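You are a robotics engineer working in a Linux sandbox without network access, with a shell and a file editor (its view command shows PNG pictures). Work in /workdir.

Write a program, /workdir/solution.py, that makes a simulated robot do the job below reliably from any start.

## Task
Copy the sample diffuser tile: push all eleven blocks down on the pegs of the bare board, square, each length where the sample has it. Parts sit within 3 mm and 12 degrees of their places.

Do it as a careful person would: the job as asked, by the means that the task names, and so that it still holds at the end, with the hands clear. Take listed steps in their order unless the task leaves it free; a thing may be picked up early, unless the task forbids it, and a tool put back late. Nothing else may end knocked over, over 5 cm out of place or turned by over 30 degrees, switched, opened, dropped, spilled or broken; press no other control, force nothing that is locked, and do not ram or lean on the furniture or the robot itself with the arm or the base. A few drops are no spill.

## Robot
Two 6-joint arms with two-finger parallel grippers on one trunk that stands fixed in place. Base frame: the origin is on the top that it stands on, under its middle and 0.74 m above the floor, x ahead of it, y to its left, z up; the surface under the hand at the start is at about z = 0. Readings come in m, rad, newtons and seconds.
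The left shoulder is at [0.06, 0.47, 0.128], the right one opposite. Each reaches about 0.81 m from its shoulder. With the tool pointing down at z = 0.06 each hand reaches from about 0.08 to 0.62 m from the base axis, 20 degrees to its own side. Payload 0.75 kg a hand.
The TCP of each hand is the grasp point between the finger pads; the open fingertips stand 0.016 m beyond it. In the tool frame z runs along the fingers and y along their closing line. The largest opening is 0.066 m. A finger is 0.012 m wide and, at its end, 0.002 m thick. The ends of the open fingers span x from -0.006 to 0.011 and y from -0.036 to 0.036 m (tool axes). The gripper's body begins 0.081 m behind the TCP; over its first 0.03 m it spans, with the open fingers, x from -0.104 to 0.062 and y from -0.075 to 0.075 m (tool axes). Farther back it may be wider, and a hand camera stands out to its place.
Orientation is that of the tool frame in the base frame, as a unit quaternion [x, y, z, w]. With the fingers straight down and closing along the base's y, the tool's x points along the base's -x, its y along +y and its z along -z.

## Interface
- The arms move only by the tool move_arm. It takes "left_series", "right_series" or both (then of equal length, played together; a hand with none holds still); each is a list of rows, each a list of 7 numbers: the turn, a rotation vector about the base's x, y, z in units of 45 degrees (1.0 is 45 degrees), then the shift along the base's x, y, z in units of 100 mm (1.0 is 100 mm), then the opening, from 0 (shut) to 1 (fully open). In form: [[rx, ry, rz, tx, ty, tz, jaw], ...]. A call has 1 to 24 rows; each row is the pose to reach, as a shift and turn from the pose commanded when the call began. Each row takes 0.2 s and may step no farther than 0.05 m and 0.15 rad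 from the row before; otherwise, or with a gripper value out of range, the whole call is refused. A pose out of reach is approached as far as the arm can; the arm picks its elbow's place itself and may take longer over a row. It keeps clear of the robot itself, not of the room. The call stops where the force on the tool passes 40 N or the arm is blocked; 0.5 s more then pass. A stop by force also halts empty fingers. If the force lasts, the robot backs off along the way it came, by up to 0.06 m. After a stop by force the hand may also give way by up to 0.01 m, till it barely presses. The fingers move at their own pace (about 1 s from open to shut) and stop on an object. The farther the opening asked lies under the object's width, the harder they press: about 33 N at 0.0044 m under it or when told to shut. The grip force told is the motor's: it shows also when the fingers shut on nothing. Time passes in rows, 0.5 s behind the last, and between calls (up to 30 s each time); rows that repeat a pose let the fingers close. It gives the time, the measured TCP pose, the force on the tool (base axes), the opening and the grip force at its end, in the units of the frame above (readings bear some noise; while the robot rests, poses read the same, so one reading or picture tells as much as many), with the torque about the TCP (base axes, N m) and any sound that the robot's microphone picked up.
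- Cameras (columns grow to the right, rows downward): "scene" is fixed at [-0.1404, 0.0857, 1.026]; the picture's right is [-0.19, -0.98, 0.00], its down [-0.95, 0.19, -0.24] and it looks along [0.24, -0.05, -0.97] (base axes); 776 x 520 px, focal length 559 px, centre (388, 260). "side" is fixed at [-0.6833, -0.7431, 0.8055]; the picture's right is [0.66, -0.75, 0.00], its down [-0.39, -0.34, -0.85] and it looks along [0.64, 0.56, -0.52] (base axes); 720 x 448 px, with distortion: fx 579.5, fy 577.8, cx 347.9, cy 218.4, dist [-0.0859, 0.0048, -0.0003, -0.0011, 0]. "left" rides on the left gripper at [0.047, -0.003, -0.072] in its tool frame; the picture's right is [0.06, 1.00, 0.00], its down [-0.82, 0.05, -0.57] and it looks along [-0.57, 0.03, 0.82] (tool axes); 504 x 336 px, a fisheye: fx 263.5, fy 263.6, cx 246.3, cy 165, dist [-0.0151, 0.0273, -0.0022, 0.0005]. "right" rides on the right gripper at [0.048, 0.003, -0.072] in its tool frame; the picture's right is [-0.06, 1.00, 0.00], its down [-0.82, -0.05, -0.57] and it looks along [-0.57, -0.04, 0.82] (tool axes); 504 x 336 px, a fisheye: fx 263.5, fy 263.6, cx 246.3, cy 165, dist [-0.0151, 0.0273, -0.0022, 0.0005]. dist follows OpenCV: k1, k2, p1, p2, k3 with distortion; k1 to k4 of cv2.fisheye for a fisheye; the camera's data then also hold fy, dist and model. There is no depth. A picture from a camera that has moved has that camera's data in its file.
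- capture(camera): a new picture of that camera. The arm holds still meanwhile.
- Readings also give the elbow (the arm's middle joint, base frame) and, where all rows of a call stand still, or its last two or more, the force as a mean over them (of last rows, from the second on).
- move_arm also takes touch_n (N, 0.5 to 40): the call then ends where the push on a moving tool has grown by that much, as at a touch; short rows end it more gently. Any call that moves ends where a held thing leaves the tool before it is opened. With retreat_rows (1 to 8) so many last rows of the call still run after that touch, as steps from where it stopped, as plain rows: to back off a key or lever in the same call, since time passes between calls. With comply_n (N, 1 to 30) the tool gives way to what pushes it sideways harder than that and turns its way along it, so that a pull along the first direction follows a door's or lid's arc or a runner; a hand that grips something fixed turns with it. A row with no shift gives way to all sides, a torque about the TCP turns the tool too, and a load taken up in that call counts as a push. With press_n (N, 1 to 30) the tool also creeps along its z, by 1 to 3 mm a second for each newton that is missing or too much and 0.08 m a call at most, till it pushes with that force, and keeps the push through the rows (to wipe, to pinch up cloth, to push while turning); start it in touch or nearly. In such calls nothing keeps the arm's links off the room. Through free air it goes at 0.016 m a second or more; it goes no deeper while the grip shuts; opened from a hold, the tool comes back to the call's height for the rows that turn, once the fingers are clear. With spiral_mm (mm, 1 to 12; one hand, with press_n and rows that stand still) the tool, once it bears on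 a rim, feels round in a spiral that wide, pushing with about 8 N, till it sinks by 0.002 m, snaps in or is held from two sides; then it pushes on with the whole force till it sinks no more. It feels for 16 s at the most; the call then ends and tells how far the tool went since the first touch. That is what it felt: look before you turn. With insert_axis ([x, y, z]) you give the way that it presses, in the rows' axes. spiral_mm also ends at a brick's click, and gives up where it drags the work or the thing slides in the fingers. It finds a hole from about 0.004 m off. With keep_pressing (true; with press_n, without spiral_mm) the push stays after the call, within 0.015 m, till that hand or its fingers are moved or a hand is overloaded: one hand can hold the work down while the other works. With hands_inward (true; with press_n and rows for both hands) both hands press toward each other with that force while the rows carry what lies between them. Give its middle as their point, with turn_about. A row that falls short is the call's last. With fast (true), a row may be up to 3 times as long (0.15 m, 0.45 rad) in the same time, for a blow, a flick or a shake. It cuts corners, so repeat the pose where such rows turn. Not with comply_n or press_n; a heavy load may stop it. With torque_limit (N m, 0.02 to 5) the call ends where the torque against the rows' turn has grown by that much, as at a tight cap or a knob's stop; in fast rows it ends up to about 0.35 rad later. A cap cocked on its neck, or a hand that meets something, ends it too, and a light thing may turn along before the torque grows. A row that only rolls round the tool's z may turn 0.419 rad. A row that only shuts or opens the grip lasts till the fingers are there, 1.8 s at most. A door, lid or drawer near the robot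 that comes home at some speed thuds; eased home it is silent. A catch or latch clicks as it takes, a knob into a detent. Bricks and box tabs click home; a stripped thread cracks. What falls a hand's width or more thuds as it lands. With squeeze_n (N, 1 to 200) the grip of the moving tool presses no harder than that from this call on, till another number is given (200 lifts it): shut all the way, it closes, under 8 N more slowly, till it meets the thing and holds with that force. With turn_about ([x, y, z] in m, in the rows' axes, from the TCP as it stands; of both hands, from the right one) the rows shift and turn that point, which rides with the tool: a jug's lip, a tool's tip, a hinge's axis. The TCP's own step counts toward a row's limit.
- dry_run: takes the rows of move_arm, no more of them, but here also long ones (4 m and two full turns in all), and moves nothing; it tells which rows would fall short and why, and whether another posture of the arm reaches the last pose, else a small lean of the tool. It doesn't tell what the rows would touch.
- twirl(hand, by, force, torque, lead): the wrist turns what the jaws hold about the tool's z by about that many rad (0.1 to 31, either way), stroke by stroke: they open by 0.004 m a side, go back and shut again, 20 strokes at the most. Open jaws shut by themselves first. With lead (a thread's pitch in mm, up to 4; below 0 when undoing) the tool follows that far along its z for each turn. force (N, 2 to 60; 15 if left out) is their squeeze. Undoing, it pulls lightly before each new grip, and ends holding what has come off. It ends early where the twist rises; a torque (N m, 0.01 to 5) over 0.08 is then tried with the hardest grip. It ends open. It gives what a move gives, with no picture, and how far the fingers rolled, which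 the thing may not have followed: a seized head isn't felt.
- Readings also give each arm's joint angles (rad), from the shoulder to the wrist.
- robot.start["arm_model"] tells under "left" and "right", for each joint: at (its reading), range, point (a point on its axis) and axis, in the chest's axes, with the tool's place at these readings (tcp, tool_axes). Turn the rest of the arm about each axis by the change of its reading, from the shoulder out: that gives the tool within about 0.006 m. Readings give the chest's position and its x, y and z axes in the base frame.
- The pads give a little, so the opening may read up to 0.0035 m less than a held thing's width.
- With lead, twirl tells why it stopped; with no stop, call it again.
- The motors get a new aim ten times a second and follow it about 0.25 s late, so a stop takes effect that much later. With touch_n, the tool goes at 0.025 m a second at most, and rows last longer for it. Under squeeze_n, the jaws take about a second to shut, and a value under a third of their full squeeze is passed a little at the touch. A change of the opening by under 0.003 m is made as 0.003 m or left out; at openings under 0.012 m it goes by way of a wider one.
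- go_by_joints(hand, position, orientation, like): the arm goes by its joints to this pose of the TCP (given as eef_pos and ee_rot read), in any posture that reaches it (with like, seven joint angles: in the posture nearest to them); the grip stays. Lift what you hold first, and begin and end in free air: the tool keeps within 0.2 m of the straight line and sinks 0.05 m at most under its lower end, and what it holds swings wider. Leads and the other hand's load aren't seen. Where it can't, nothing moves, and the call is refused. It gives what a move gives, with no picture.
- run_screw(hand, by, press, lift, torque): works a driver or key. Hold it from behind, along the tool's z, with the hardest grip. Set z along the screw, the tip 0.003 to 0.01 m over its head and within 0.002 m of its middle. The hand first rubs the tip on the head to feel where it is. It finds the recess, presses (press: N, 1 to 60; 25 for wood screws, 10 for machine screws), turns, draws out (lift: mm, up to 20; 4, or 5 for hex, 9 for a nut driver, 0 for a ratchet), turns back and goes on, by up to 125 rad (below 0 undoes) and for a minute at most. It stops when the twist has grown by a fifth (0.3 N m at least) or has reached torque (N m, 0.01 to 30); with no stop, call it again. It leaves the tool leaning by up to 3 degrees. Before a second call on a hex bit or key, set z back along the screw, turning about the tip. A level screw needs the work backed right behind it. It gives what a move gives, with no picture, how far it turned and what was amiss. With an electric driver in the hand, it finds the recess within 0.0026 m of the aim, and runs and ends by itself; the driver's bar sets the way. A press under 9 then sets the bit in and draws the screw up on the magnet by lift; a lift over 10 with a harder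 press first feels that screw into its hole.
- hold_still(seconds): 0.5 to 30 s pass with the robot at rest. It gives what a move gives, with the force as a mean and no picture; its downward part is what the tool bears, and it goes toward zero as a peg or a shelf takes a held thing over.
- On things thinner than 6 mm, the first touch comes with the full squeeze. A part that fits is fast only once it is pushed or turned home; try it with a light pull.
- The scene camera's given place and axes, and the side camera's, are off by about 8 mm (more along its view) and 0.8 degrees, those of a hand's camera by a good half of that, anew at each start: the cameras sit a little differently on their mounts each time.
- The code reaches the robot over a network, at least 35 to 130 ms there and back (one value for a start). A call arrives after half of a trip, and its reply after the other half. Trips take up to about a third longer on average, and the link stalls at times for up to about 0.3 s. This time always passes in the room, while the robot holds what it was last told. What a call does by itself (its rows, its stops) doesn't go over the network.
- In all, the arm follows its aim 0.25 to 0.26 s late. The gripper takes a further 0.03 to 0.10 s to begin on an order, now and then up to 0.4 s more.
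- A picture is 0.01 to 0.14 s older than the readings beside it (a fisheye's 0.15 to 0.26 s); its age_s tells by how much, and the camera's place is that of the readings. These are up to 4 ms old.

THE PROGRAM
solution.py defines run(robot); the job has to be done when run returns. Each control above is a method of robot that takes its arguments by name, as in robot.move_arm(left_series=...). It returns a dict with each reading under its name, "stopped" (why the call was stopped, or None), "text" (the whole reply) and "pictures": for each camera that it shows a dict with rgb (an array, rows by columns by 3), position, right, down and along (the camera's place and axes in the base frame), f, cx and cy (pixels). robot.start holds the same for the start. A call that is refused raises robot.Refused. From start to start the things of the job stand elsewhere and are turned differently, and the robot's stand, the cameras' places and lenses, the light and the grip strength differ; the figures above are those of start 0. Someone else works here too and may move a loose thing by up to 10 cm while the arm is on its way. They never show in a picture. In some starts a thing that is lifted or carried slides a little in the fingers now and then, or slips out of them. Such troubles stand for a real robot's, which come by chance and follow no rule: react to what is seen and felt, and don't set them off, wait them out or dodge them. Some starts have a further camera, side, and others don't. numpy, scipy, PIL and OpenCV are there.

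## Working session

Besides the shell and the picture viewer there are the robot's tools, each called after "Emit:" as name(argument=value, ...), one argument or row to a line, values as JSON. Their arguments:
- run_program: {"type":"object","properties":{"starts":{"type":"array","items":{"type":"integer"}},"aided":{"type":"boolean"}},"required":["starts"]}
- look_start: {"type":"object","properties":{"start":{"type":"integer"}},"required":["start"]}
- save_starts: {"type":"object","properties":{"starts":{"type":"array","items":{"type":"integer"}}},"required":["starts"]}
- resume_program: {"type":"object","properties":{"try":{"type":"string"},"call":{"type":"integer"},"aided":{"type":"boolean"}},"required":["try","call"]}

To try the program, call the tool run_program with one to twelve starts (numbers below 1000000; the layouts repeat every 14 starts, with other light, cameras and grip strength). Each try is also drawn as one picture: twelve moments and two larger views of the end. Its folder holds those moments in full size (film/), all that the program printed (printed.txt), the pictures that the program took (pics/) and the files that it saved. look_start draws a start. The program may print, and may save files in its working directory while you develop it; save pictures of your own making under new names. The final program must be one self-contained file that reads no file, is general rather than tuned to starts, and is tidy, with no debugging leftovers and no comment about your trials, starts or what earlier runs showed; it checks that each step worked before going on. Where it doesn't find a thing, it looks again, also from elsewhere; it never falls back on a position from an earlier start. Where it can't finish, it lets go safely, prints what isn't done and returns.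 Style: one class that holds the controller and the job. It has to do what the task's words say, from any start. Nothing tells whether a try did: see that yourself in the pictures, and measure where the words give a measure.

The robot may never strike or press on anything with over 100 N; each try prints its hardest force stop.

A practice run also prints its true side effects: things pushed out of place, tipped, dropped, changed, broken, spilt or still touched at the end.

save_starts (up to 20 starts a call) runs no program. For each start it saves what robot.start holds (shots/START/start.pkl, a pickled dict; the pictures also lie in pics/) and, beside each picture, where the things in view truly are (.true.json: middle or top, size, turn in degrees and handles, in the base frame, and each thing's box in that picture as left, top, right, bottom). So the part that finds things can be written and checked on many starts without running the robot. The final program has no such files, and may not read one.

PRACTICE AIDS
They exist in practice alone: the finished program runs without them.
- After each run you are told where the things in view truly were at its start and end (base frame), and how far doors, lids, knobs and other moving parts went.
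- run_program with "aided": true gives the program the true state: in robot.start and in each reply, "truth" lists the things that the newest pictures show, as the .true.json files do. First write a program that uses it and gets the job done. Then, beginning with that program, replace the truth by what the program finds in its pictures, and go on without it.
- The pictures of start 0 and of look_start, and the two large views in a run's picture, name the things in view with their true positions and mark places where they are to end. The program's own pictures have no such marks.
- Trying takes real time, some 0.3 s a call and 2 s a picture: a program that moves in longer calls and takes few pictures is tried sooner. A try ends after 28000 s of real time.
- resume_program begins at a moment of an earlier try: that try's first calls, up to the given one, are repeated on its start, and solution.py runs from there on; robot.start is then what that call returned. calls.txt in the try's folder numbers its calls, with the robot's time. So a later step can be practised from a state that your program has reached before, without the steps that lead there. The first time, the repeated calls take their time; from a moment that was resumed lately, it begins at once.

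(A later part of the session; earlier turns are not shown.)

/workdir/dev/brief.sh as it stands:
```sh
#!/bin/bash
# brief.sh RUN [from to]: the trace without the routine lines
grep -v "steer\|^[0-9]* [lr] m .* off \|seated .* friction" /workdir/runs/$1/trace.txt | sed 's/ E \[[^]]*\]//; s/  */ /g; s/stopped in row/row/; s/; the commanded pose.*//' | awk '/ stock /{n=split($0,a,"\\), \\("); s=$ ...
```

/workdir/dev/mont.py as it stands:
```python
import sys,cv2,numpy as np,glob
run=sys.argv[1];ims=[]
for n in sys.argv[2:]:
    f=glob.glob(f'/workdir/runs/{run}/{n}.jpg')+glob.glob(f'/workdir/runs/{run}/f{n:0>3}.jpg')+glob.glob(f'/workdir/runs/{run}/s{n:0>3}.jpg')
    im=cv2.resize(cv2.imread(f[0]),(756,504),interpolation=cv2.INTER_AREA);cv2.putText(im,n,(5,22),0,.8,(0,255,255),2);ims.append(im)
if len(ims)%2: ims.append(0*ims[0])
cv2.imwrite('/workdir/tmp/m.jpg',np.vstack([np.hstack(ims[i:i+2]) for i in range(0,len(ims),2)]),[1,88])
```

Emit:
run_program(
  starts=[54,55,56,57,58,59,60,61,62,63,64,65],
)

```text
start 54: the program ran to its end; ended at 442 s after 371 calls; force stops 0; side effects: none; picture: runs/030_start54/film.png
truly, at the start (base frame, m): pegged diffuser board middle [0.149, -0.01, 0.015], turned -103.0 degrees; medium diffuser block middle [0.049, 0.17, 0.028], turned -104.0 degrees; short diffuser block middle [-0.01, -0.325, 0.015], turned -109.0 degrees; long diffuser block middle [0.021, -0.123, 0.04], turned -86.0 degrees; short diffuser block middle [0.123, 0.308, 0.015], turned -69.0 degrees; short diffuser block middle [0.202, -0.301, 0.015], turned -139.0 degrees; extra long diffuser block middle [0.113, 0.162, 0.053], turned -90.0 degrees; long diffuser block middle [0.149, 0.232, 0.04], turned -93.0 degrees; long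 diffuser block middle [0.126, -0.246, 0.04], turned -103.0 degrees; short diffuser block middle [0.173, 0.166, 0.015], turned -48.0 degrees; extra long diffuser block middle [0.29, -0.247, 0.053], turned -99.0 degrees; medium diffuser block middle [0.059, -0.235, 0.028], turned -114.0 degrees; sample diffuser tile middle [0.446, 0.011, 0.062], turned -60.0 degrees; offcuts carton middle [0.5, 0.408, 0.06], turned -86.0 degrees; sample sign middle [0.41, -0.275, 0.107], turned -92.0 degrees
truly, at the end (base frame, m): pegged diffuser board middle [0.149, -0.013, 0.015], turned -103.0 degrees; medium diffuser block middle [0.125, 0.051, 0.046], turned -103.0 degrees; short diffuser block middle [0.116, 0.014, 0.033], turned 77.0 degrees; long diffuser block middle [0.136, -0.069, 0.058], turned 77.0 degrees; short diffuser block middle [0.19, -0.003, 0.033], turned -103.0 degrees; short diffuser block middle [0.162, 0.043, 0.033], turned -103.0 degrees; extra long diffuser block middle [0.153, 0.006, 0.071], turned -104.0 degrees; long diffuser block middle [0.199, 0.034, 0.058], turned -103.0 degrees; long diffuser block middle [0.107, -0.023, 0.058], turned 167.0 degrees; short diffuser block middle [0.099, -0.06, 0.033], turned -13.0 degrees; extra long diffuser block middle [0.181, -0.04, 0.071], turned 77.0 degrees; medium diffuser block middle [0.173, -0.077, 0.046], turned 167.0 degrees; sample sign middle [0.41, -0.275, 0.107], turned -92.0 degrees; offcuts carton middle [0.5, 0.408, 0.06], turned -86.0 degrees
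Trouble: the block has shifted in the fingers

start 55: the program ran to its end; ended at 527 s after 377 calls; force stops 0; side effects: none; picture: runs/030_start55/film.png
truly, at the start (base frame, m): pegged diffuser board middle [0.169, 0.008, 0.015], turned -107.0 degrees; medium diffuser block middle [0.132, 0.199, 0.028], turned -84.0 degrees; short diffuser block middle [-0.011, -0.265, 0.015], turned -134.0 degrees; long diffuser block middle [0.129, -0.161, 0.04], turned -68.0 degrees; short diffuser block middle [0.067, 0.291, 0.015], turned -97.0 degrees; short diffuser block middle [0.253, -0.279, 0.015], turned -64.0 degrees; extra long diffuser block middle [0.007, 0.082, 0.053], turned -67.0 degrees; long diffuser block middle [0.28, 0.24, 0.04], turned -115.0 degrees; long diffuser block middle [0.047, -0.179, 0.04], turned -67.0 degrees; short diffuser block middle [0.355, 0.274, 0.015], turned -55.0 degrees; extra long diffuser block middle [0.224, -0.148, 0.053], turned -86.0 degrees; medium diffuser block middle [0.122, -0.27, 0.028], turned -78.0 degrees; sample diffuser tile middle [0.368, 0.039, 0.062], turned -107.0 degrees; sample sign middle [0.411, -0.281, 0.107], turned -65.0 degrees; offcuts carton middle [0.5, 0.458, 0.06], turned -86.0 degrees
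truly, at the end (base frame, m): pegged diffuser board middle [0.17, 0.01, 0.015], turned -107.0 degrees; medium diffuser block middle [0.15, 0.076, 0.046], turned -107.0 degrees; short diffuser block middle [0.211, 0.017, 0.033], turned 163.0 degrees; long diffuser block middle [0.153, -0.045, 0.058], turned 163.0 degrees; short diffuser block middle [0.139, 0.039, 0.033], turned -17.0 degrees; short diffuser block middle [0.187, 0.065, 0.033], turned 165.0 degrees; extra long diffuser block middle [-0.004, 0.177, 0.018], turned 108.0 degrees; long diffuser block middle [0.223, 0.053, 0.058], turned 163.0 degrees; long diffuser block middle [0.128, 0.002, 0.058], turned 163.0 degrees; short diffuser block middle [0.117, -0.034, 0.033], turned 73.0 degrees; extra long diffuser block middle [0.201, -0.019, 0.071], turned -107.0 degrees; medium diffuser block middle [0.19, -0.056, 0.046], turned 73.0 degrees; sample sign middle [0.411, -0.281, 0.107], turned -65.0 degrees; offcuts carton middle [0.5, 0.458, 0.06], turned -86.0 degrees
Trouble: the block slipped out of the hand
Trouble: the brown block is not as it was
Trouble: the brown block is not as it was
Trouble: the brown block is not as it was
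Trouble: the brown block is not as it was
Trouble: the brown block is not as it was
Trouble: the brown block is not as it was
Trouble: the brown block is not as it was
Not done: 1 brown still to be seated.

start 56: the program ran to its end; ended at 380 s after 340 calls; force stops 0; side effects: none; picture: runs/030_start56/film.png
truly, at the start (base frame, m): pegged diffuser board middle [0.162, -0.006, 0.015], turned -65.0 degrees; medium diffuser block middle [0.02, 0.186, 0.028], turned -102.0 degrees; short diffuser block middle [0.089, -0.236, 0.015], turned -75.0 degrees; long diffuser block middle [0.25, -0.155, 0.04], turned -76.0 degrees; short diffuser block middle [0.128, 0.216, 0.015], turned -99.0 degrees; short diffuser block middle [0.175, -0.326, 0.015], turned -75.0 degrees; extra long diffuser block middle [0.026, 0.094, 0.053], turned -103.0 degrees; long diffuser block middle [0.211, 0.199, 0.04], turned -89.0 degrees; long diffuser block middle [0.003, -0.237, 0.04], turned -72.0 degrees; short diffuser block middle [0.238, 0.269, 0.015], turned -118.0 degrees; extra long diffuser block middle [0.111, -0.159, 0.053], turned -73.0 degrees; medium diffuser block middle [0.206, -0.226, 0.028], turned -109.0 degrees; sample diffuser tile middle [0.391, -0.04, 0.062], turned -83.0 degrees; offcuts carton middle [0.5, 0.408, 0.06], turned -86.0 degrees; sample sign middle [0.441, -0.312, 0.107], turned -100.0 degrees
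truly, at the end (base frame, m): pegged diffuser board middle [0.162, -0.006, 0.015], turned -66.0 degrees; medium diffuser block middle [0.22, -0.043, 0.046], turned -156.0 degrees; short diffuser block middle [0.139, 0.046, 0.033], turned -156.0 degrees; long diffuser block middle [0.135, -0.038, 0.058], turned 24.0 degrees; short diffuser block middle [0.15, -0.074, 0.033], turned -66.0 degrees; short diffuser block middle [0.12, -0.003, 0.033], turned -66.0 degrees; extra long diffuser block middle [0.204, -0.008, 0.071], turned -157.0 degrees; long diffuser block middle [0.173, 0.061, 0.058], turned -66.0 degrees; long diffuser block middle [0.185, -0.058, 0.058], turned -156.0 degrees; short diffuser block middle [0.189, 0.026, 0.033], turned -66.0 degrees; extra long diffuser block middle [0.155, 0.011, 0.071], turned -67.0 degrees; medium diffuser block middle [0.104, 0.03, 0.046], turned -156.0 degrees; sample sign middle [0.441, -0.312, 0.107], turned -100.0 degrees; offcuts carton middle [0.5, 0.408, 0.06], turned -86.0 degrees

start 57: the program ran to its end; ended at 409 s after 349 calls; force stops 0; side effects: none; picture: runs/030_start57/film.png
truly, at the start (base frame, m): pegged diffuser board middle [0.159, -0.03, 0.015], turned -79.0 degrees; medium diffuser block middle [-0.033, 0.087, 0.028], turned -63.0 degrees; short diffuser block middle [0.164, -0.324, 0.015], turned -87.0 degrees; long diffuser block middle [0.177, -0.219, 0.04], turned -110.0 degrees; short diffuser block middle [0.044, 0.186, 0.015], turned -78.0 degrees; short diffuser block middle [0.235, -0.308, 0.015], turned -94.0 degrees; extra long diffuser block middle [0.143, 0.123, 0.053], turned -77.0 degrees; long diffuser block middle [0.163, 0.215, 0.04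], turned -113.0 degrees; long diffuser block middle [0.025, -0.155, 0.04], turned -63.0 degrees; short diffuser block middle [0.295, 0.224, 0.015], turned -78.0 degrees; extra long diffuser block middle [0.337, -0.122, 0.053], turned -61.0 degrees; medium diffuser block middle [0.085, -0.231, 0.028], turned -122.0 degrees; sample diffuser tile middle [0.402, 0.076, 0.062], turned -82.0 degrees; sample sign middle [0.395, -0.314, 0.107], turned -57.0 degrees; offcuts carton middle [0.5, 0.408, 0.06], turned -86.0 degrees
truly, at the end (base frame, m): pegged diffuser board middle [0.158, -0.033, 0.015], turned -79.0 degrees; medium diffuser block middle [0.109, 0.016, 0.046], turned -169.0 degrees; short diffuser block middle [0.117, -0.022, 0.033], turned -79.0 degrees; long diffuser block middle [0.169, -0.089, 0.058], turned -169.0 degrees; short diffuser block middle [0.147, 0.023, 0.033], turned 101.0 degrees; short diffuser block middle [0.132, -0.096, 0.033], turned 101.0 degrees; extra long diffuser block middle [0.154, -0.014, 0.071], turned -79.0 degrees; long diffuser block middle [0.184, 0.03, 0.058], turned -169.0 degrees; long diffuser block middle [0.124, -0.059, 0.058], turned 101.0 degrees; short diffuser block middle [0.191, -0.007, 0.033], turned -79.0 degrees; extra long diffuser block middle [0.199, -0.045, 0.071], turned -169.0 degrees; medium diffuser block middle [0.206, -0.081, 0.046], turned -78.0 degrees; sample sign middle [0.395, -0.314, 0.107], turned -57.0 degrees; offcuts carton middle [0.5, 0.408, 0.06], turned -86.0 degrees

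start 58: the program ran to its end; ended at 444 s after 402 calls; force stops 0; side effects: none; picture: runs/030_start58/film.png
truly, at the start (base frame, m): pegged diffuser board middle [0.158, 0.051, 0.015], turned -74.0 degrees; medium diffuser block middle [0.027, 0.12, 0.028], turned -117.0 degrees; short diffuser block middle [0.078, -0.257, 0.015], turned -95.0 degrees; long diffuser block middle [0.123, -0.137, 0.04], turned -109.0 degrees; short diffuser block middle [0.113, 0.313, 0.015], turned -129.0 degrees; short diffuser block middle [0.145, -0.23, 0.015], turned -96.0 degrees; extra long diffuser block middle [0.127, 0.243, 0.053], turned -65.0 degrees; long diffuser block middle [0.239, 0.234, 0.04], turned -72.0 degrees; long diffuser block middle [-0.021, -0.17, 0.04], turned -73.0 degrees; short diffuser block middle [0.313, 0.28, 0.015], turned -72.0 degrees; extra long diffuser block middle [0.191, -0.133, 0.053], turned -81.0 degrees; medium diffuser block middle [0.163, -0.301, 0.028], turned -83.0 degrees; offcuts carton middle [0.5, 0.458, 0.06], turned -86.0 degrees; sample sign middle [0.49, -0.141, 0.107], turned -103.0 degrees; sample diffuser tile middle [0.377, 0.121, 0.062], turned -101.0 degrees
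truly, at the end (base frame, m): pegged diffuser board middle [0.158, 0.053, 0.015], turned -75.0 degrees; medium diffuser block middle [0.106, 0.098, 0.046], turned -165.0 degrees; short diffuser block middle [0.136, -0.012, 0.033], turned -75.0 degrees; long diffuser block middle [0.127, 0.025, 0.058], turned -164.0 degrees; short diffuser block middle [0.19, 0.081, 0.033], turned 15.0 degrees; short diffuser block middle [0.116, 0.061, 0.033], turned 16.0 degrees; extra long diffuser block middle [0.153, 0.072, 0.071], turned -74.0 degrees; long diffuser block middle [0.179, 0.118, 0.058], turned -75.0 degrees; long diffuser block middle [0.173, -0.003, 0.058], turned -75.0 degrees; short diffuser block middle [0.143, 0.107, 0.033], turned 15.0 degrees; extra long diffuser block middle [0.2, 0.044, 0.071], turned -75.0 degrees; medium diffuser block middle [0.21, 0.008, 0.046], turned -165.0 degrees; offcuts carton middle [0.5, 0.458, 0.06], turned -86.0 degrees; sample diffuser tile middle [0.377, 0.121, 0.062], turned -101.0 degrees
Trouble: the block slipped out of the hand

start 59: the program ran to its end; ended at 421 s after 361 calls; force stops 0; side effects: none; picture: runs/030_start59/film.png
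truly, at the start (base frame, m): pegged diffuser board middle [0.159, -0.049, 0.015], turned -114.0 degrees; medium diffuser block middle [0.002, 0.092, 0.028], turned -124.0 degrees; short diffuser block middle [0.136, -0.329, 0.015], turned -110.0 degrees; long diffuser block middle [0.002, -0.117, 0.04], turned -64.0 degrees; short diffuser block middle [0.098, 0.246, 0.015], turned -97.0 degrees; short diffuser block middle [0.204, -0.375, 0.015], turned -86.0 degrees; extra long diffuser block middle [0.095, 0.153, 0.053], turned -97.0 degrees; long diffuser block middle [0.174, 0.111, 0.04], turned -97.0 degrees; long diffuser block middle [0.03, -0.213, 0.04], turned -83.0 degrees; short diffuser block middle [0.219, 0.215, 0.015], turned -96.0 degrees; extra long diffuser block middle [0.233, -0.266, 0.053], turned -91.0 degrees; medium diffuser block middle [0.2, -0.209, 0.028], turned -76.0 degrees; sample diffuser tile middle [0.4, 0.008, 0.062], turned -126.0 degrees; offcuts carton middle [0.5, 0.408, 0.06], turned -86.0 degrees; sample sign middle [0.393, -0.321, 0.107], turned -109.0 degrees
truly, at the end (base frame, m): pegged diffuser board middle [0.16, -0.046, 0.015], turned -115.0 degrees; medium diffuser block middle [0.15, 0.021, 0.046], turned 65.0 degrees; short diffuser block middle [0.102, -0.082, 0.033], turned 154.0 degrees; long diffuser block middle [0.136, -0.098, 0.058], turned -26.0 degrees; short diffuser block middle [0.184, 0.005, 0.033], turned -115.0 degrees; short diffuser block middle [0.134, -0.013, 0.033], turned -115.0 degrees; extra long diffuser block middle [0.169, -0.029, 0.071], turned -115.0 degrees; long diffuser block middle [0.118, -0.047, 0.058], turned -25.0 degrees; long diffuser block middle [0.219, -0.011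, 0.058], turned -115.0 degrees; short diffuser block middle [0.202, -0.045, 0.033], turned 155.0 degrees; extra long diffuser block middle [0.187, -0.08, 0.071], turned -115.0 degrees; medium diffuser block middle [0.171, -0.114, 0.046], turned -114.0 degrees; sample sign middle [0.393, -0.321, 0.107], turned -109.0 degrees; offcuts carton middle [0.5, 0.408, 0.06], turned -86.0 degrees
Trouble: the beige block is not as it was

start 60: the program ran to its end; ended at 373 s after 357 calls; force stops 0; side effects: none; picture: runs/030_start60/film.png
truly, at the start (base frame, m): pegged diffuser board middle [0.165, -0.069, 0.015], turned -96.0 degrees; medium diffuser block middle [0.099, 0.099, 0.028], turned -103.0 degrees; short diffuser block middle [-0.003, -0.314, 0.015], turned -80.0 degrees; long diffuser block middle [0.188, -0.25, 0.04], turned -100.0 degrees; short diffuser block middle [0.0, 0.172, 0.015], turned -124.0 degrees; short diffuser block middle [0.24, -0.316, 0.015], turned -65.0 degrees; extra long diffuser block middle [0.106, 0.202, 0.053], turned -62.0 degrees; long diffuser block middle [0.228, 0.131, 0.04], turned -77.0 degrees; long diffuser block middle [0.017, -0.223, 0.04], turned -70.0 degrees; short diffuser block middle [0.202, 0.214, 0.015], turned -102.0 degrees; extra long diffuser block middle [0.291, -0.199, 0.053], turned -109.0 degrees; medium diffuser block middle [0.121, -0.292, 0.028], turned -58.0 degrees; sample diffuser tile middle [0.362, 0.056, 0.062], turned -81.0 degrees; sample sign middle [0.49, -0.238, 0.107], turned -61.0 degrees; offcuts carton middle [0.5, 0.408, 0.06], turned -86.0 degrees
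truly, at the end (base frame, m): pegged diffuser board middle [0.166, -0.065, 0.015], turned -94.0 degrees; medium diffuser block middle [0.133, -0.006, 0.046], turned -95.0 degrees; short diffuser block middle [0.13, -0.044, 0.033], turned 175.0 degrees; long diffuser block middle [0.161, -0.122, 0.058], turned 176.0 degrees; short diffuser block middle [0.17, -0.008, 0.033], turned 175.0 degrees; short diffuser block middle [0.124, -0.119, 0.033], turned -94.0 degrees; extra long diffuser block middle [0.167, -0.046, 0.071], turned -94.0 degrees; long diffuser block middle [0.208, -0.011, 0.058], turned -94.0 degrees; long diffuser block middle [0.127, -0.081, 0.058], turned 175.0 degrees; short diffuser block middle [0.205, -0.049, 0.033], turned -94.0 degrees; extra long diffuser block middle [0.203, -0.087, 0.071], turned -95.0 degrees; medium diffuser block middle [0.2, -0.124, 0.046], turned 176.0 degrees; offcuts carton middle [0.5, 0.408, 0.06], turned -86.0 degrees; sample sign middle [0.49, -0.238, 0.107], turned -61.0 degrees

start 61: the program ran to its end; ended at 359 s after 337 calls; force stops 0; side effects: none; picture: runs/030_start61/film.png
truly, at the start (base frame, m): pegged diffuser board middle [0.153, -0.06, 0.015], turned -97.0 degrees; medium diffuser block middle [-0.034, 0.119, 0.028], turned -67.0 degrees; short diffuser block middle [0.127, -0.304, 0.015], turned -67.0 degrees; long diffuser block middle [0.117, -0.229, 0.04], turned -103.0 degrees; short diffuser block middle [0.162, 0.234, 0.015], turned -83.0 degrees; short diffuser block middle [0.227, -0.275, 0.015], turned -109.0 degrees; extra long diffuser block middle [0.141, 0.131, 0.053], turned -100.0 degrees; long diffuser block middle [0.252, 0.178, 0.04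], turned -43.0 degrees; long diffuser block middle [0.0, -0.146, 0.04], turned -118.0 degrees; short diffuser block middle [0.114, 0.317, 0.015], turned -120.0 degrees; extra long diffuser block middle [0.273, -0.193, 0.053], turned -127.0 degrees; medium diffuser block middle [0.187, -0.214, 0.028], turned -100.0 degrees; sample diffuser tile middle [0.428, 0.094, 0.062], turned -56.0 degrees; sample sign middle [0.456, -0.253, 0.107], turned -79.0 degrees; offcuts carton middle [0.5, 0.408, 0.06], turned -86.0 degrees
truly, at the end (base frame, m): pegged diffuser board middle [0.153, -0.061, 0.015], turned -97.0 degrees; medium diffuser block middle [0.123, 0.0, 0.046], turned -97.0 degrees; short diffuser block middle [0.193, -0.046, 0.033], turned -97.0 degrees; long diffuser block middle [0.114, -0.076, 0.058], turned 173.0 degrees; short diffuser block middle [0.16, -0.005, 0.033], turned 173.0 degrees; short diffuser block middle [0.109, -0.114, 0.033], turned -96.0 degrees; extra long diffuser block middle [0.155, -0.042, 0.071], turned -97.0 degrees; long diffuser block middle [0.198, -0.008, 0.058], turned -97.0 degrees; long diffuser block middle [0.147, -0.118, 0.058], turned -97.0 degrees; short diffuser block middle [0.118, -0.038, 0.033], turned -97.0 degrees; extra long diffuser block middle [0.189, -0.085, 0.071], turned -97.0 degrees; medium diffuser block middle [0.184, -0.122, 0.046], turned -7.0 degrees; offcuts carton middle [0.5, 0.408, 0.06], turned -86.0 degrees; sample sign middle [0.456, -0.253, 0.107], turned -79.0 degrees

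start 62: the program ran to its end; ended at 365 s after 359 calls; force stops 0; side effects: none; picture: runs/030_start62/film.png
truly, at the start (base frame, m): pegged diffuser board middle [0.156, -0.073, 0.015], turned -75.0 degrees; medium diffuser block middle [0.004, 0.15, 0.028], turned -88.0 degrees; short diffuser block middle [0.047, -0.264, 0.015], turned -69.0 degrees; long diffuser block middle [0.137, -0.25, 0.04], turned -99.0 degrees; short diffuser block middle [0.095, 0.308, 0.015], turned -84.0 degrees; short diffuser block middle [0.187, -0.325, 0.015], turned -125.0 degrees; extra long diffuser block middle [0.032, 0.095, 0.053], turned -82.0 degrees; long diffuser block middle [0.123, 0.204, 0.04], turned -48.0 degrees; long diffuser block middle [-0.019, -0.224, 0.04], turned -72.0 degrees; short diffuser block middle [0.183, 0.273, 0.015], turned -46.0 degrees; extra long diffuser block middle [0.312, -0.171, 0.053], turned -92.0 degrees; medium diffuser block middle [0.222, -0.239, 0.028], turned -65.0 degrees; sample diffuser tile middle [0.407, 0.076, 0.062], turned -54.0 degrees; sample sign middle [0.402, -0.324, 0.107], turned -88.0 degrees; offcuts carton middle [0.5, 0.408, 0.06], turned -86.0 degrees
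truly, at the end (base frame, m): pegged diffuser board middle [0.159, -0.076, 0.015], turned -75.0 degrees; medium diffuser block middle [0.108, -0.031, 0.046], turned -165.0 degrees; short diffuser block middle [0.138, -0.141, 0.033], turned -165.0 degrees; long diffuser block middle [0.128, -0.105, 0.058], turned -75.0 degrees; short diffuser block middle [0.145, -0.021, 0.033], turned 15.0 degrees; short diffuser block middle [0.118, -0.068, 0.033], turned -165.0 degrees; extra long diffuser block middle [0.154, -0.058, 0.071], turned -74.0 degrees; long diffuser block middle [0.181, -0.011, 0.058], turned -75.0 degrees; long diffuser block middle [0.174, -0.131, 0.058], turned -165.0 degrees; short diffuser block middle [0.192, -0.048, 0.033], turned -75.0 degrees; extra long diffuser block middle [0.201, -0.085, 0.071], turned -75.0 degrees; medium diffuser block middle [0.211, -0.121, 0.046], turned 15.0 degrees; sample sign middle [0.402, -0.324, 0.107], turned -88.0 degrees; offcuts carton middle [0.5, 0.408, 0.06], turned -86.0 degrees

start 63: the program ran to its end; ended at 484 s after 432 calls; force stops 0; side effects: none; picture: runs/030_start63/film.png
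truly, at the start (base frame, m): pegged diffuser board middle [0.175, -0.04, 0.015], turned -102.0 degrees; medium diffuser block middle [0.009, 0.102, 0.028], turned -98.0 degrees; short diffuser block middle [-0.026, -0.327, 0.015], turned -134.0 degrees; long diffuser block middle [0.172, -0.209, 0.04], turned -89.0 degrees; short diffuser block middle [0.124, 0.311, 0.015], turned -70.0 degrees; short diffuser block middle [0.31, -0.287, 0.015], turned -74.0 degrees; extra long diffuser block middle [0.15, 0.118, 0.053], turned -127.0 degrees; long diffuser block middle [0.108, 0.188, 0.04], turned -107.0 degrees; long diffuser block middle [0.034, -0.196, 0.04], turned -93.0 degrees; short diffuser block middle [0.305, 0.222, 0.015], turned -74.0 degrees; extra long diffuser block middle [0.241, -0.26, 0.053], turned -59.0 degrees; medium diffuser block middle [0.12, -0.266, 0.028], turned -83.0 degrees; sample diffuser tile middle [0.417, 0.072, 0.062], turned -58.0 degrees; sample sign middle [0.453, -0.326, 0.107], turned -99.0 degrees; offcuts carton middle [0.5, 0.408, 0.06], turned -86.0 degrees
truly, at the end (base frame, m): pegged diffuser board middle [0.175, -0.041, 0.015], turned -100.0 degrees; medium diffuser block middle [0.148, 0.022, 0.046], turned 170.0 degrees; short diffuser block middle [0.128, -0.09, 0.033], turned 80.0 degrees; long diffuser block middle [0.134, -0.053, 0.058], turned -100.0 degrees; short diffuser block middle [0.141, -0.016, 0.033], turned -10.0 degrees; short diffuser block middle [0.186, 0.015, 0.033], turned 170.0 degrees; extra long diffuser block middle [0.179, -0.022, 0.071], turned 169.0 degrees; long diffuser block middle [0.165, -0.097, 0.058], turned 170.0 degrees; long diffuser block middle [0.223, 0.008, 0.058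], turned 169.0 degrees; short diffuser block middle [0.216, -0.029, 0.033], turned -101.0 degrees; extra long diffuser block middle [0.209, -0.066, 0.071], turned -11.0 degrees; medium diffuser block middle [0.203, -0.104, 0.046], turned 79.0 degrees; sample sign middle [0.453, -0.326, 0.107], turned -99.0 degrees; offcuts carton middle [0.5, 0.408, 0.06], turned -86.0 degrees
Trouble: a teal block is not square and down

start 64: the program ran to its end; ended at 444 s after 371 calls; force stops 0; side effects: none; picture: runs/030_start64/film.png
truly, at the start (base frame, m): pegged diffuser board middle [0.151, -0.057, 0.015], turned -81.0 degrees; medium diffuser block middle [0.014, 0.109, 0.028], turned -65.0 degrees; short diffuser block middle [0.007, -0.322, 0.015], turned -73.0 degrees; long diffuser block middle [0.029, -0.127, 0.04], turned -66.0 degrees; short diffuser block middle [0.134, 0.224, 0.015], turned -93.0 degrees; short diffuser block middle [0.185, -0.329, 0.015], turned -90.0 degrees; extra long diffuser block middle [0.117, 0.091, 0.053], turned -121.0 degrees; long diffuser block middle [0.272, 0.059, 0.04], turned -79.0 degrees; long diffuser block middle [0.095, -0.232, 0.04], turned -57.0 degrees; short diffuser block middle [0.197, 0.258, 0.015], turned -86.0 degrees; extra long diffuser block middle [0.189, -0.262, 0.053], turned -116.0 degrees; medium diffuser block middle [0.192, -0.197, 0.028], turned -83.0 degrees; sample sign middle [0.346, -0.262, 0.107], turned -92.0 degrees; sample diffuser tile middle [0.425, 0.0, 0.062], turned -68.0 degrees; offcuts carton middle [0.5, 0.408, 0.06], turned -86.0 degrees
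truly, at the end (base frame, m): pegged diffuser board middle [0.154, -0.069, 0.015], turned -78.0 degrees; medium diffuser block middle [0.105, -0.02, 0.046], turned -169.0 degrees; short diffuser block middle [0.113, -0.058, 0.033], turned -169.0 degrees; long diffuser block middle [0.121, -0.095, 0.058], turned 102.0 degrees; short diffuser block middle [0.188, -0.043, 0.033], turned -168.0 degrees; short diffuser block middle [0.129, -0.132, 0.033], turned -169.0 degrees; extra long diffuser block middle [0.15, -0.05, 0.071], turned -79.0 degrees; long diffuser block middle [0.18, -0.006, 0.058], turned -78.0 degrees; long diffuser block middle [0.166, -0.124, 0.058], turned -168.0 degrees; short diffuser block middle [0.143, -0.013, 0.033], turned 12.0 degrees; extra long diffuser block middle [0.196, -0.08, 0.071], turned -78.0 degrees; medium diffuser block middle [0.203, -0.117, 0.046], turned -79.0 degrees; sample sign middle [0.346, -0.262, 0.107], turned -92.0 degrees; offcuts carton middle [0.5, 0.408, 0.06], turned -86.0 degrees
Trouble: the beige block is not as it was

start 65: the program ran to its end; ended at 376 s after 349 calls; force stops 0; side effects: none; picture: runs/030_start65/film.png
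truly, at the start (base frame, m): pegged diffuser board middle [0.174, -0.034, 0.015], turned -77.0 degrees; medium diffuser block middle [0.139, 0.161, 0.028], turned -95.0 degrees; short diffuser block middle [-0.012, -0.27, 0.015], turned -130.0 degrees; long diffuser block middle [0.186, -0.203, 0.04], turned -106.0 degrees; short diffuser block middle [0.093, 0.225, 0.015], turned -119.0 degrees; short diffuser block middle [0.204, -0.266, 0.015], turned -105.0 degrees; extra long diffuser block middle [0.007, 0.092, 0.053], turned -127.0 degrees; long diffuser block middle [0.251, 0.159, 0.04], turned -72.0 degrees; long diffuser block middle [-0.012, -0.16, 0.04], turned -46.0 degrees; short diffuser block middle [0.314, 0.247, 0.015], turned -96.0 degrees; extra long diffuser block middle [0.242, -0.2, 0.053], turned -90.0 degrees; medium diffuser block middle [0.103, -0.275, 0.028], turned -86.0 degrees; sample diffuser tile middle [0.386, 0.011, 0.062], turned -65.0 degrees; sample sign middle [0.484, -0.237, 0.107], turned -90.0 degrees; offcuts carton middle [0.5, 0.408, 0.06], turned -86.0 degrees
truly, at the end (base frame, m): pegged diffuser board middle [0.175, -0.034, 0.015], turned -78.0 degrees; medium diffuser block middle [0.126, 0.013, 0.046], turned -167.0 degrees; short diffuser block middle [0.15, -0.098, 0.033], turned 102.0 degrees; long diffuser block middle [0.142, -0.061, 0.058], turned -167.0 degrees; short diffuser block middle [0.208, -0.008, 0.033], turned -168.0 degrees; short diffuser block middle [0.134, -0.024, 0.033], turned 13.0 degrees; extra long diffuser block middle [0.171, -0.016, 0.071], turned 12.0 degrees; long diffuser block middle [0.2, 0.029, 0.058], turned -78.0 degrees; long diffuser block middle [0.187, -0.09,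 0.058], turned -78.0 degrees; short diffuser block middle [0.163, 0.021, 0.033], turned -78.0 degrees; extra long diffuser block middle [0.216, -0.045, 0.071], turned -78.0 degrees; medium diffuser block middle [0.224, -0.082, 0.046], turned -78.0 degrees; offcuts carton middle [0.5, 0.408, 0.06], turned -86.0 degrees; sample sign middle [0.484, -0.237, 0.107], turned -90.0 degrees
```

```bash
cd /workdir && dev/brief.sh 030_start55 | tail -60
```

```text
241 r m 0.92/779 b0.90 pick err [-0.87 1.21 28.35 0.08 0.21 -0.3 ] seen 0.98 hole 0.01 F [1. 0. 1.] 0.1s
243 r m 0.93/751 b0.91 pick err [ 0.23 1.29 0.06 -0.22 0.19 -0.12] seen 0.99 hole -0.02 F [0. 1. 1.] 0.1s
244 gripped 0.0351 29.2
273 r m 0.97/626 b0.97 F [-0. -0. -2.] 0.1s
== move right brown [ 227.95 -153.08] cell 2 cost 0.1 pitch 0 0.5s
276 r m 0.93/675 b0.92 pick err [ 1.64 -3.7 70.75 -0.14 -0.1 -0.05] seen 0.98 hole -0.00 F [1. 3. 1.] 0.1s
278 r m 0.94/760 b0.93 pick err [ 0.7 -0.68 28.11 0.24 0.05 0.07] seen 0.99 hole -0.03 F [0. 0. 0.] 0.1s
280 r m 0.94/760 b0.93 pick err [ 1.18 0.24 -0.04 0.27 0.03 0.04] seen 0.96 hole -0.01 F [0. 0. 1.] 0.1s
281 gripped 0.0351 29.0
315 r m 0.93/609 b0.93 F [-0. -1. -2.] 0.1s
== move left brown [12.23 81.56] cell 5 cost 4.7 pitch 12 0.3s
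319 l m 0.97/438 b0.96 pick err [-2.06 3. 65.85 0.78 0.62 0.26] seen 0.99 hole -0.01 F [1. 2. 0.] 0.1s
321 l m 0.97/459 b0.97 pick err [-1.17 -0.86 28.84 0.1 0.01 -0.02] seen 0.99 hole -0.02 F [0. 0. 2.] 0.1s
323 l m 0.97/467 b0.96 pick err [-0.51 1.02 0.37 0.12 -0.06 -0.13] seen 0.98 hole -0.03 F [0. 1. 0.] 0.1s
324 gripped 0.0351 29.0
325 STOPPED row 5 (left hand): the held thing left the tool
Trouble: the block slipped out of the hand
328 stock 1: 328 stock [('br-', 3, 177, 18)]
== move left brown [-12.47 226.91] cell None cost 0.7 pitch 90 5.8s
 target [ 22.88 172.88 18. ] axis [0.71 0.71 0. ]
332 l m 0.13/6 b0.00 F [1. 0. 0.] 0.1s
332 stock 1: 332 stock []
Trouble: the brown block is not as it was
335 stock 1: 335 stock [('br-', 3, 176, 18)]
== move left brown [-12.55 226.6 ] cell None cost 0.7 pitch 90 5.7s
 target [ 22.88 172.88 18. ] axis [0.71 0.71 0. ]
339 l m 0.23/8 b0.00 F [0. 0. 2.] 0.2s
339 stock 1: 339 stock []
Trouble: the brown block is not as it was
342 stock 1: 342 stock [('br-', 3, 176, 18)]
== move left brown [-12.34 226.37] cell None cost 0.7 pitch 90 6.6s
 target [ 22.88 172.88 18. ] axis [0.71 0.71 0. ]
346 l m 0.23/8 b0.00 F [ 0. -0. 1.] 0.2s
346 stock 1: 346 stock []
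Trouble: the brown block is not as it was
349 stock 1: 349 stock [('br-', 3, 176, 18)]
== move left brown [-12.2 226.26] cell None cost 0.7 pitch 90 6.6s
 target [ 22.88 172.88 18. ] axis [0.71 0.71 0. ]
353 l m 0.23/7 b0.00 F [ 1. -0. 2.] 0.2s
353 stock 1: 353 stock []
Trouble: the brown block is not as it was
356 stock 1: 356 stock [('br-', 4, 176, 18)]
== move left brown [-12. 226.21] cell None cost 0.7 pitch 90 6.7s
 target [ 22.88 172.88 18. ] axis [0.71 0.71 0. ]
360 l m 0.17/6 b0.00 F [ 1. -1. 0.] 0.2s
360 stock 1: 360 stock []
Trouble: the brown block is not as it was
363 stock 1: 363 stock [('br-', 4, 176, 18)]
== move left brown [-11.66 226.12] cell None cost 0.7 pitch 90 6.5s
 target [ 22.88 172.88 18. ] axis [0.71 0.71 0. ]
367 l m 0.23/8 b0.00 F [-0. -0. 1.] 0.2s
367 stock 1: 367 stock []
Trouble: the brown block is not as it was
370 stock 1: 370 stock [('br-', 4, 176, 18)]
== move left brown [-11.48 226.1 ] cell None cost 0.7 pitch 90 6.7s
 target [ 22.88 172.88 18. ] axis [0.71 0.71 0. ]
374 l m 0.13/5 b0.00 F [1. 1. 0.] 0.2s
374 stock 1: 374 stock []
Trouble: the brown block is not as it was
Not done: 1 brown still to be seated.
```

```bash
cd /workdir && grep -n -B14 -A12 "not square" runs/030_start63/trace.txt | cut -c1-200; grep -n -B8 -A8 "shifted in" runs/030_start54/trace.txt | cut -c1-200
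```

```text
183-253 gripped 0.0351 21.0
184-255 l m 0.93/387 b0.92 E [ 3.7  0.6  1.4 -0.7  0.8 -2.6] off [1.72 0.96] z 112.8 tilt 1.3 yaw -0.2 | held 0.92 foot [-1.    0.21 75.29] F [-1.  3. -1.] 0.1s
185-    steer 1.0 1.0 z 52.8
186-257 l m 0.89/494 b0.88 E [ 4.5  1.4  0.8 -1.2  0.9 -2.2] off [-3.68 10.45] z 49.3 tilt 0.4 yaw 0.0 | held 0.93 foot [-0.97  0.11 75.11] F [ 2. -5.  0.] 0.2s
187-    steer 1.0 1.0 z 33.0
188-259 l m 0.85/536 b0.84 E [ 4.6  1.5  0.2 -1.1  0.9 -2.2] off [-0.43  0.42] z 34.1 tilt 0.7 yaw 0.2 | held 0.90 foot [-0.91  0.11 75.08] F [-2.  4. -1.] 0.2s
189-    steer 1.0 1.0 z 25.0
190-261 l m 0.85/546 b0.84 E [ 4.6  1.5  0.4 -1.1  0.9 -2.2] off [1.88 1.19] z 26.0 tilt 1.2 yaw 0.1 | held 0.90 foot [-0.84 -0.   75.02] F [-1.  3. -1.] 0.2s
191-    steer -0.0 -0.0 z 15.0
192-263 l m 0.86/573 b0.85 E [ 4.3  1.7  0.1 -1.1  1.  -2.1] off [ 0.65 -0.16] z 16.2 tilt 0.9 yaw 0.2 | held 0.90 foot [-0.81  0.05 74.99] F [-0. -1.  0.] 0.1s
193-    steer -0.0 -0.0 z 7.0
194-265 l m 0.86/580 b0.86 E [ 4.5  1.9 -0.6 -1.1  1.  -2.1] off [ 0.46 -0.24] z 8.5 tilt 0.8 yaw -0.2 | held 0.92 foot [-0.79  0.02 74.97] F [-0. -1.  0.] 0.1s
195-    steer 0.5 -0.2 z -12.0
196-267 l m 0.88/602 b0.87 E [ 4.1  1.3  0.7 -1.2  0.8 -2.1] off [ 0.62 -0.41] z -0.5 tilt 0.4 yaw -0.1 | held 0.94 foot [ 0.73 -0.2  74.62] F [-1.  2. 14.] 0.1s
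197:Trouble: a teal block is not square and down
198-270 stock [('br', 158, 117, 52), ('br', 246, -263, 52), ('te', 171, -96, 58)]
199-272 l m 0.00/0 b0.00 E [ 1.5  4.7  1.1 -1.4  0.  -1.7] held 0.95 foot [ 0.57 -0.08 74.58] low 30.4 F [-0. -1.  0.] 0.1s
200-274 l m 0.00/0 b0.00 E [ 1.7  4.9  1.2 -1.3 -0.1 -1.6] held 0.95 foot [ 0.58 -0.15 74.62] low 10.0 F [0. 0. 0.] 0.2s
201-278 l m 0.99/126 b0.00 E [ 0.8  5.8  1.6 -1.6 -0.  -1.8]  F [-1. -1. -2.] 0.1s
202-== move right teal [170.03 -96.33] cell 0 cost 2.0 pitch 0 0.4s
203-282 r m 0.93/922 b0.92 E [ 2.2 -4.5  2.7  1.4  1.8 -5.5] pick err [ 0.33 -3.52 64.86 -1.01  0.58 -1.19] seen 0.96 hole -0.01 F [-1. -3. -0.] 0.1s
204-284 r m 0.93/967 b0.92 E [ 1.9 -3.4  3.   1.4  1.8 -5.5] pick err [ 0.85 -1.83 29.7  -0.13 -0.22 -0.16] seen 0.96 hole -0.01 F [ 0. -0.  2.] 0.2s
205-286 r m 0.90/954 b0.89 E [ 2.2 -3.8  2.3  1.2  1.9 -5.6] pick err [-0.02 -0.54 -0.52 -0.12  0.14  0.22] seen 0.90 hole 0.00 F [0. 0. 1.] 0.1s
206-287 gripped 0.0353 20.9
207-289 r m 0.90/293 b0.93 E [ 4.7 -3.1  2.1  1.9  2.  -4.3] off [3.23 0.76] z 112.0 tilt 1.8 yaw -0.1 | held 0.96 foot [-2.12 -2.3  74.79] F [-1. -5. -2.] 0.1s
208-    steer 1.0 1.0 z 52.0
209-291 r m 0.93/323 b0.92 E [ 4.5 -2.4  2.7  1.9  1.7 -4.8] off [ 0.58 -5.37] z 49.7 tilt 0.5 yaw -0.3 | held 0.93 foot [-2.05 -1.96 74.68] F [1. 5. 1.] 0.1s
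9-== move right beige [ 207.57 -295.99] cell 1 cost 3.7 pitch 0 0.7s
10-21 r m 0.96/515 b0.53 E [-0.8 -2.2  2.9  0.8  4.1 -2.6] pick err [ 1.48 -4.   67.86  1.03 -0.53 -0.18] seen 0.99 hole 0.00 F [1. 1. 0.] 0.1s
11-23 r m 0.97/425 b0.00 E [ 0.1 -3.1  2.9  0.8  3.8 -3.1] pick err [-0.09 -2.32 29.67 -0.17  0.18  0.26] seen 0.99 hole -0.01 F [ 1. -0.  1.] 0.1s
12-25 r m 0.98/414 b0.00 E [ 0.8 -4.3  2.8  0.3  3.8 -3.4] pick err [-0.07 -0.92  0.69 -0.1   0.27 -0.  ] seen 0.99 hole -0.00 F [1. 0. 1.] 0.1s
13-26 gripped 0.0353 32.9
14-28 r m 0.87/151 b0.98 E [ 5.  -6.9  2.  -1.2  4.5 -1.6] off [ 1.08 -6.87] z 44.0 tilt 0.3 yaw 0.8 | held 0.98 foot [-0.95 -0.2  25.27] F [-1. -4. -1.] 0.1s
15-    steer -0.0 -0.0 z 15.0
16-30 r m 0.95/182 b0.93 E [ 5.4 -7.6  3.8 -0.9  4.3 -1.8] off [-1.38 12.59] z 18.5 tilt 20.3 yaw 0.1 | held 0.93 foot [-12.65   0.47  22.82] F [ 0. -4. -0.] 1.4s
17:Trouble: the block has shifted in the fingers
18-33 stock [('be', 123, 317, 15), ('te', 24, -118, 40), ('or', 50, 177, 27), ('te', 150, 240, 40), ('or', 63, -230, 27), ('te', 131, -241, 40), ('br', 296, -241, 52), ('br', 114, 169, 52), ('be', 175
19-35 r m 0.00/0 b0.00 E [-1.8 -0.6  4.7  4.5  2.  -3.3] held 1.00 foot [-0.74 -0.26 25.5 ] low 24.7 F [1. 1. 0.] 1.3s
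20-37 r m 0.00/0 b0.00 E [-2.2 -5.3  2.3  3.2  2.  -3.3] held 0.99 foot [-0.91 -0.16 25.22] low 12.1 F [ 2. -1.  0.] 0.2s
21-41 r m 0.99/121 b0.00 E [-2.3 -4.1  1.3  3.4  2.5 -2.8]  F [ 0.  1. -2.] 0.1s
22-== move right beige [ 329.91 -479.99] cell 4 cost 2.2 pitch 0 0.7s
23-44 r m 0.94/125 b0.00 E [-2.5 -1.2  1.1  4.7  2.8 -2.5] pick err [ 0.58 -0.37 70.32  1.22  0.02 -0.17] seen 0.98 hole 0.00 F [ 0.  0. -3.] 0.1s
24-46 r m 0.99/134 b0.00 E [-3.1 -2.4  2.   3.2  2.7 -3.1] pick err [-2.36  0.75 28.69 -0.48  0.4  -0.34] seen 0.99 hole -0.02 F [ 0. -0.  0.] 0.1s
25-48 r m 1.00/174 b0.00 E [-2.7 -3.3  2.3  3.1  2.6 -3.4] pick err [-0.95  0.83 -0.05  0.2   0.07  0.04] seen 1.00 hole -0.02 F [0. 1. 1.] 0.1s
```

```bash
cd /workdir && python3 dev/mont.py 030_start55 s328 332 s335 339
```

```text
(no output)
```

View /workdir/tmp/m.jpg

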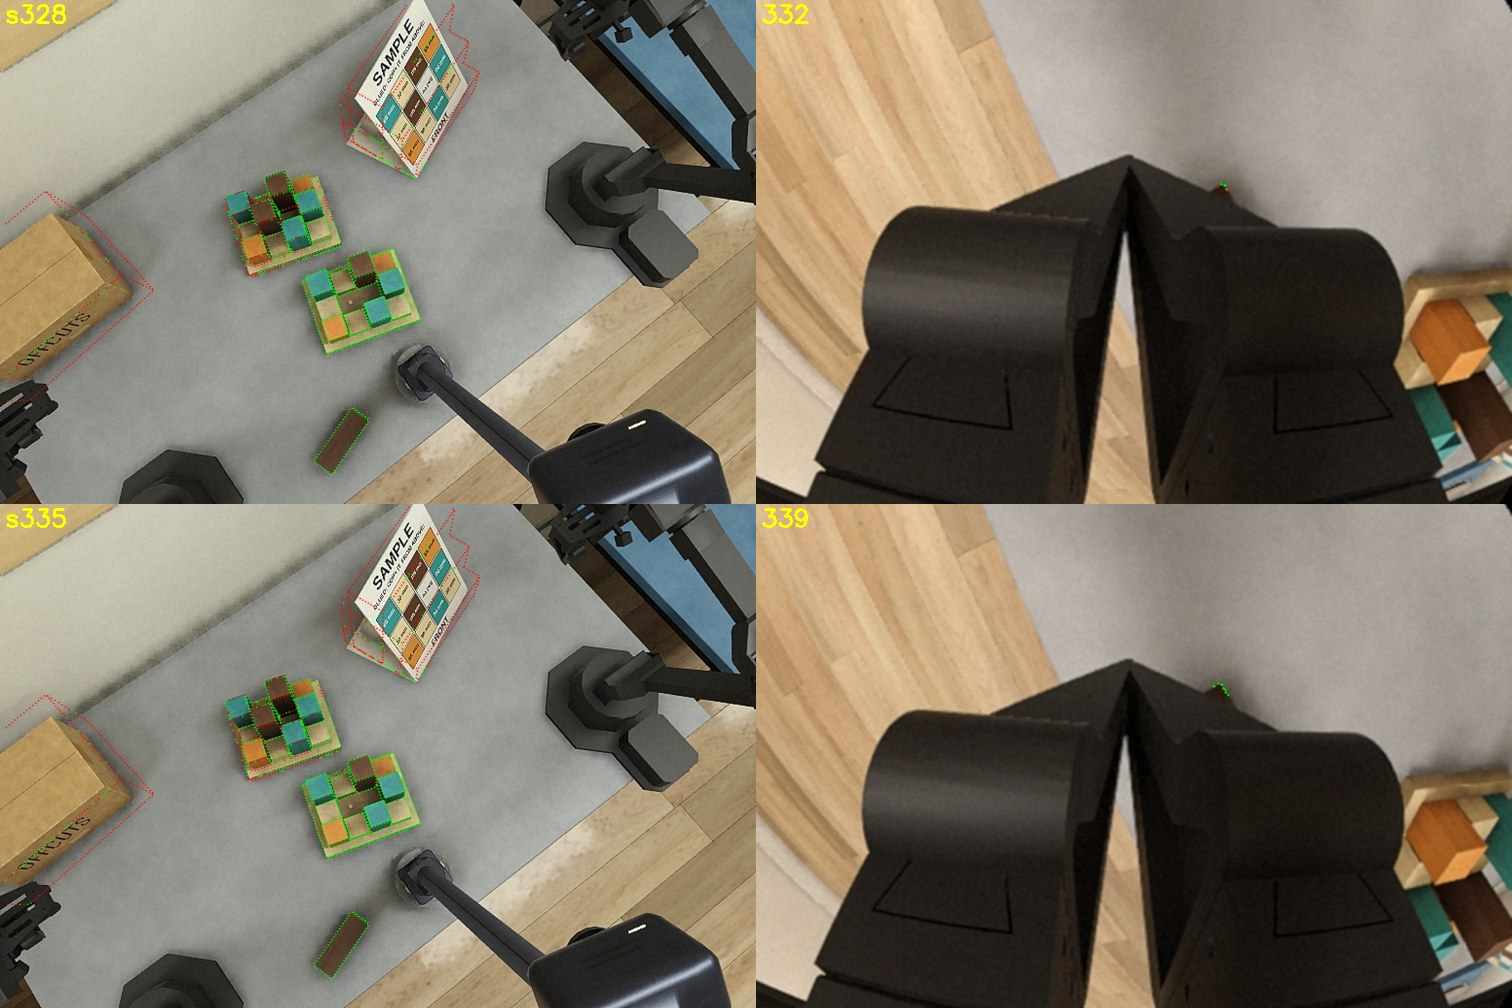

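```bash
cd /workdir && python3 dev/mont.py 030_start63 263 267 282 286 && cp tmp/m.jpg tmp/m1.jpg && python3 dev/mont.py 030_start54 28 30 && grep -n "== move\|seated" runs/030_start63/trace.txt | cut -c1-120
```

```text
7:== move left beige [315.8  226.73] cell 1 cost 2.2 pitch 0 0.7s
20:35 seated 1 seen 0.76 friction [ -1.12 -21.33 -11.86  -1.83   2.09  -1.31   4.73  10.78   8.73   1.5    2.56   5.06]
21:== move right beige [ 317.53 -288.83] cell 4 cost 4.6 pitch 0 0.6s
38:62 seated 4 seen 0.98 friction [  0.28 -23.84  -5.92   0.75  -4.4   -2.93   4.11  12.93   7.01   1.71   2.34   5.13]
39:== move right beige [ -23.83 -329.73] cell 11 cost 7.8 pitch 24 0.4s
56:87 seated 11 seen 0.93 friction [  2.45 -13.68 -11.67   2.31   1.6   -1.14   5.39  10.2    7.38   2.07   2.52   4.99]
57:== move left beige [131.26 314.32] cell 9 cost 7.9 pitch 12 0.3s
90:128 seated 9 seen 0.92 friction [ -0.85 -23.62  -5.9    2.48  -2.07   0.25   4.4   11.29   8.79   1.55   2.71   4.49]
91:== move right orange [ 125.13 -267.04] cell 3 cost 1.1 pitch 0 0.5s
106:152 seated 3 seen 1.00 friction [ -0.08 -15.18 -10.18  -0.35  -2.54  -0.19   5.41  10.07   7.58   2.13   2.37   5.01
107:== move left orange [ 15.63 103.22] cell 8 cost 4.9 pitch 0 0.3s
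126:179 seated 8 seen 0.45 friction [  0.97 -19.81  -7.84   1.8   -1.44   2.95   4.52  11.14   8.24   1.33   2.1    4.64
127:== move right teal [ 176.71 -210.37] cell 10 cost 0.1 pitch 0 0.7s
146:206 seated 10 seen 0.97 friction [ -1.45 -18.26  -6.98   0.43  -2.83  -3.27   5.41  10.29   7.51   2.17   2.17   5.0
147:== move right teal [  38.01 -195.36] cell 7 cost 0.3 pitch 0 0.5s
178:244 seated 7 seen 0.99 friction [ -1.5  -14.73 -11.59   0.59   2.29   1.46   5.51  10.49   8.26   2.19   2.27   4.8 
179:== move left teal [115.7  188.33] cell 0 cost 0.3 pitch 0 0.3s
202:== move right teal [170.03 -96.33] cell 0 cost 2.0 pitch 0 0.4s
221:305 seated 0 seen 0.97 friction [ -1.79 -20.01 -15.79  -1.65   3.17  -0.95   5.51  10.93   8.82   2.02   2.53   4.87
222:== move left teal [299.91 323.08] cell 7 cost 4.2 pitch 12 0.3s
251:342 seated 7 seen 0.41 friction [ -3.32 -25.19  -9.33  -0.37  -3.25   1.43   4.75  11.44   8.8    1.46   2.21   4.63
252:== move right brown [ 246.71 -262.26] cell 2 cost 0.1 pitch 0 0.7s
277:375 seated 2 seen 0.53 friction [  0.87 -17.48 -10.24   3.42  -2.5    2.7    5.53  11.1    9.1    2.1    2.58   4.99
278:== move left brown [156.53 116.08] cell 5 cost 1.3 pitch 12 0.4s
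325:430 seated 5 seen 0.72 friction [ -1.58 -21.36  -6.22   2.59  -2.25  -3.15   4.79  12.23   8.99   1.43   1.99   4.59
```

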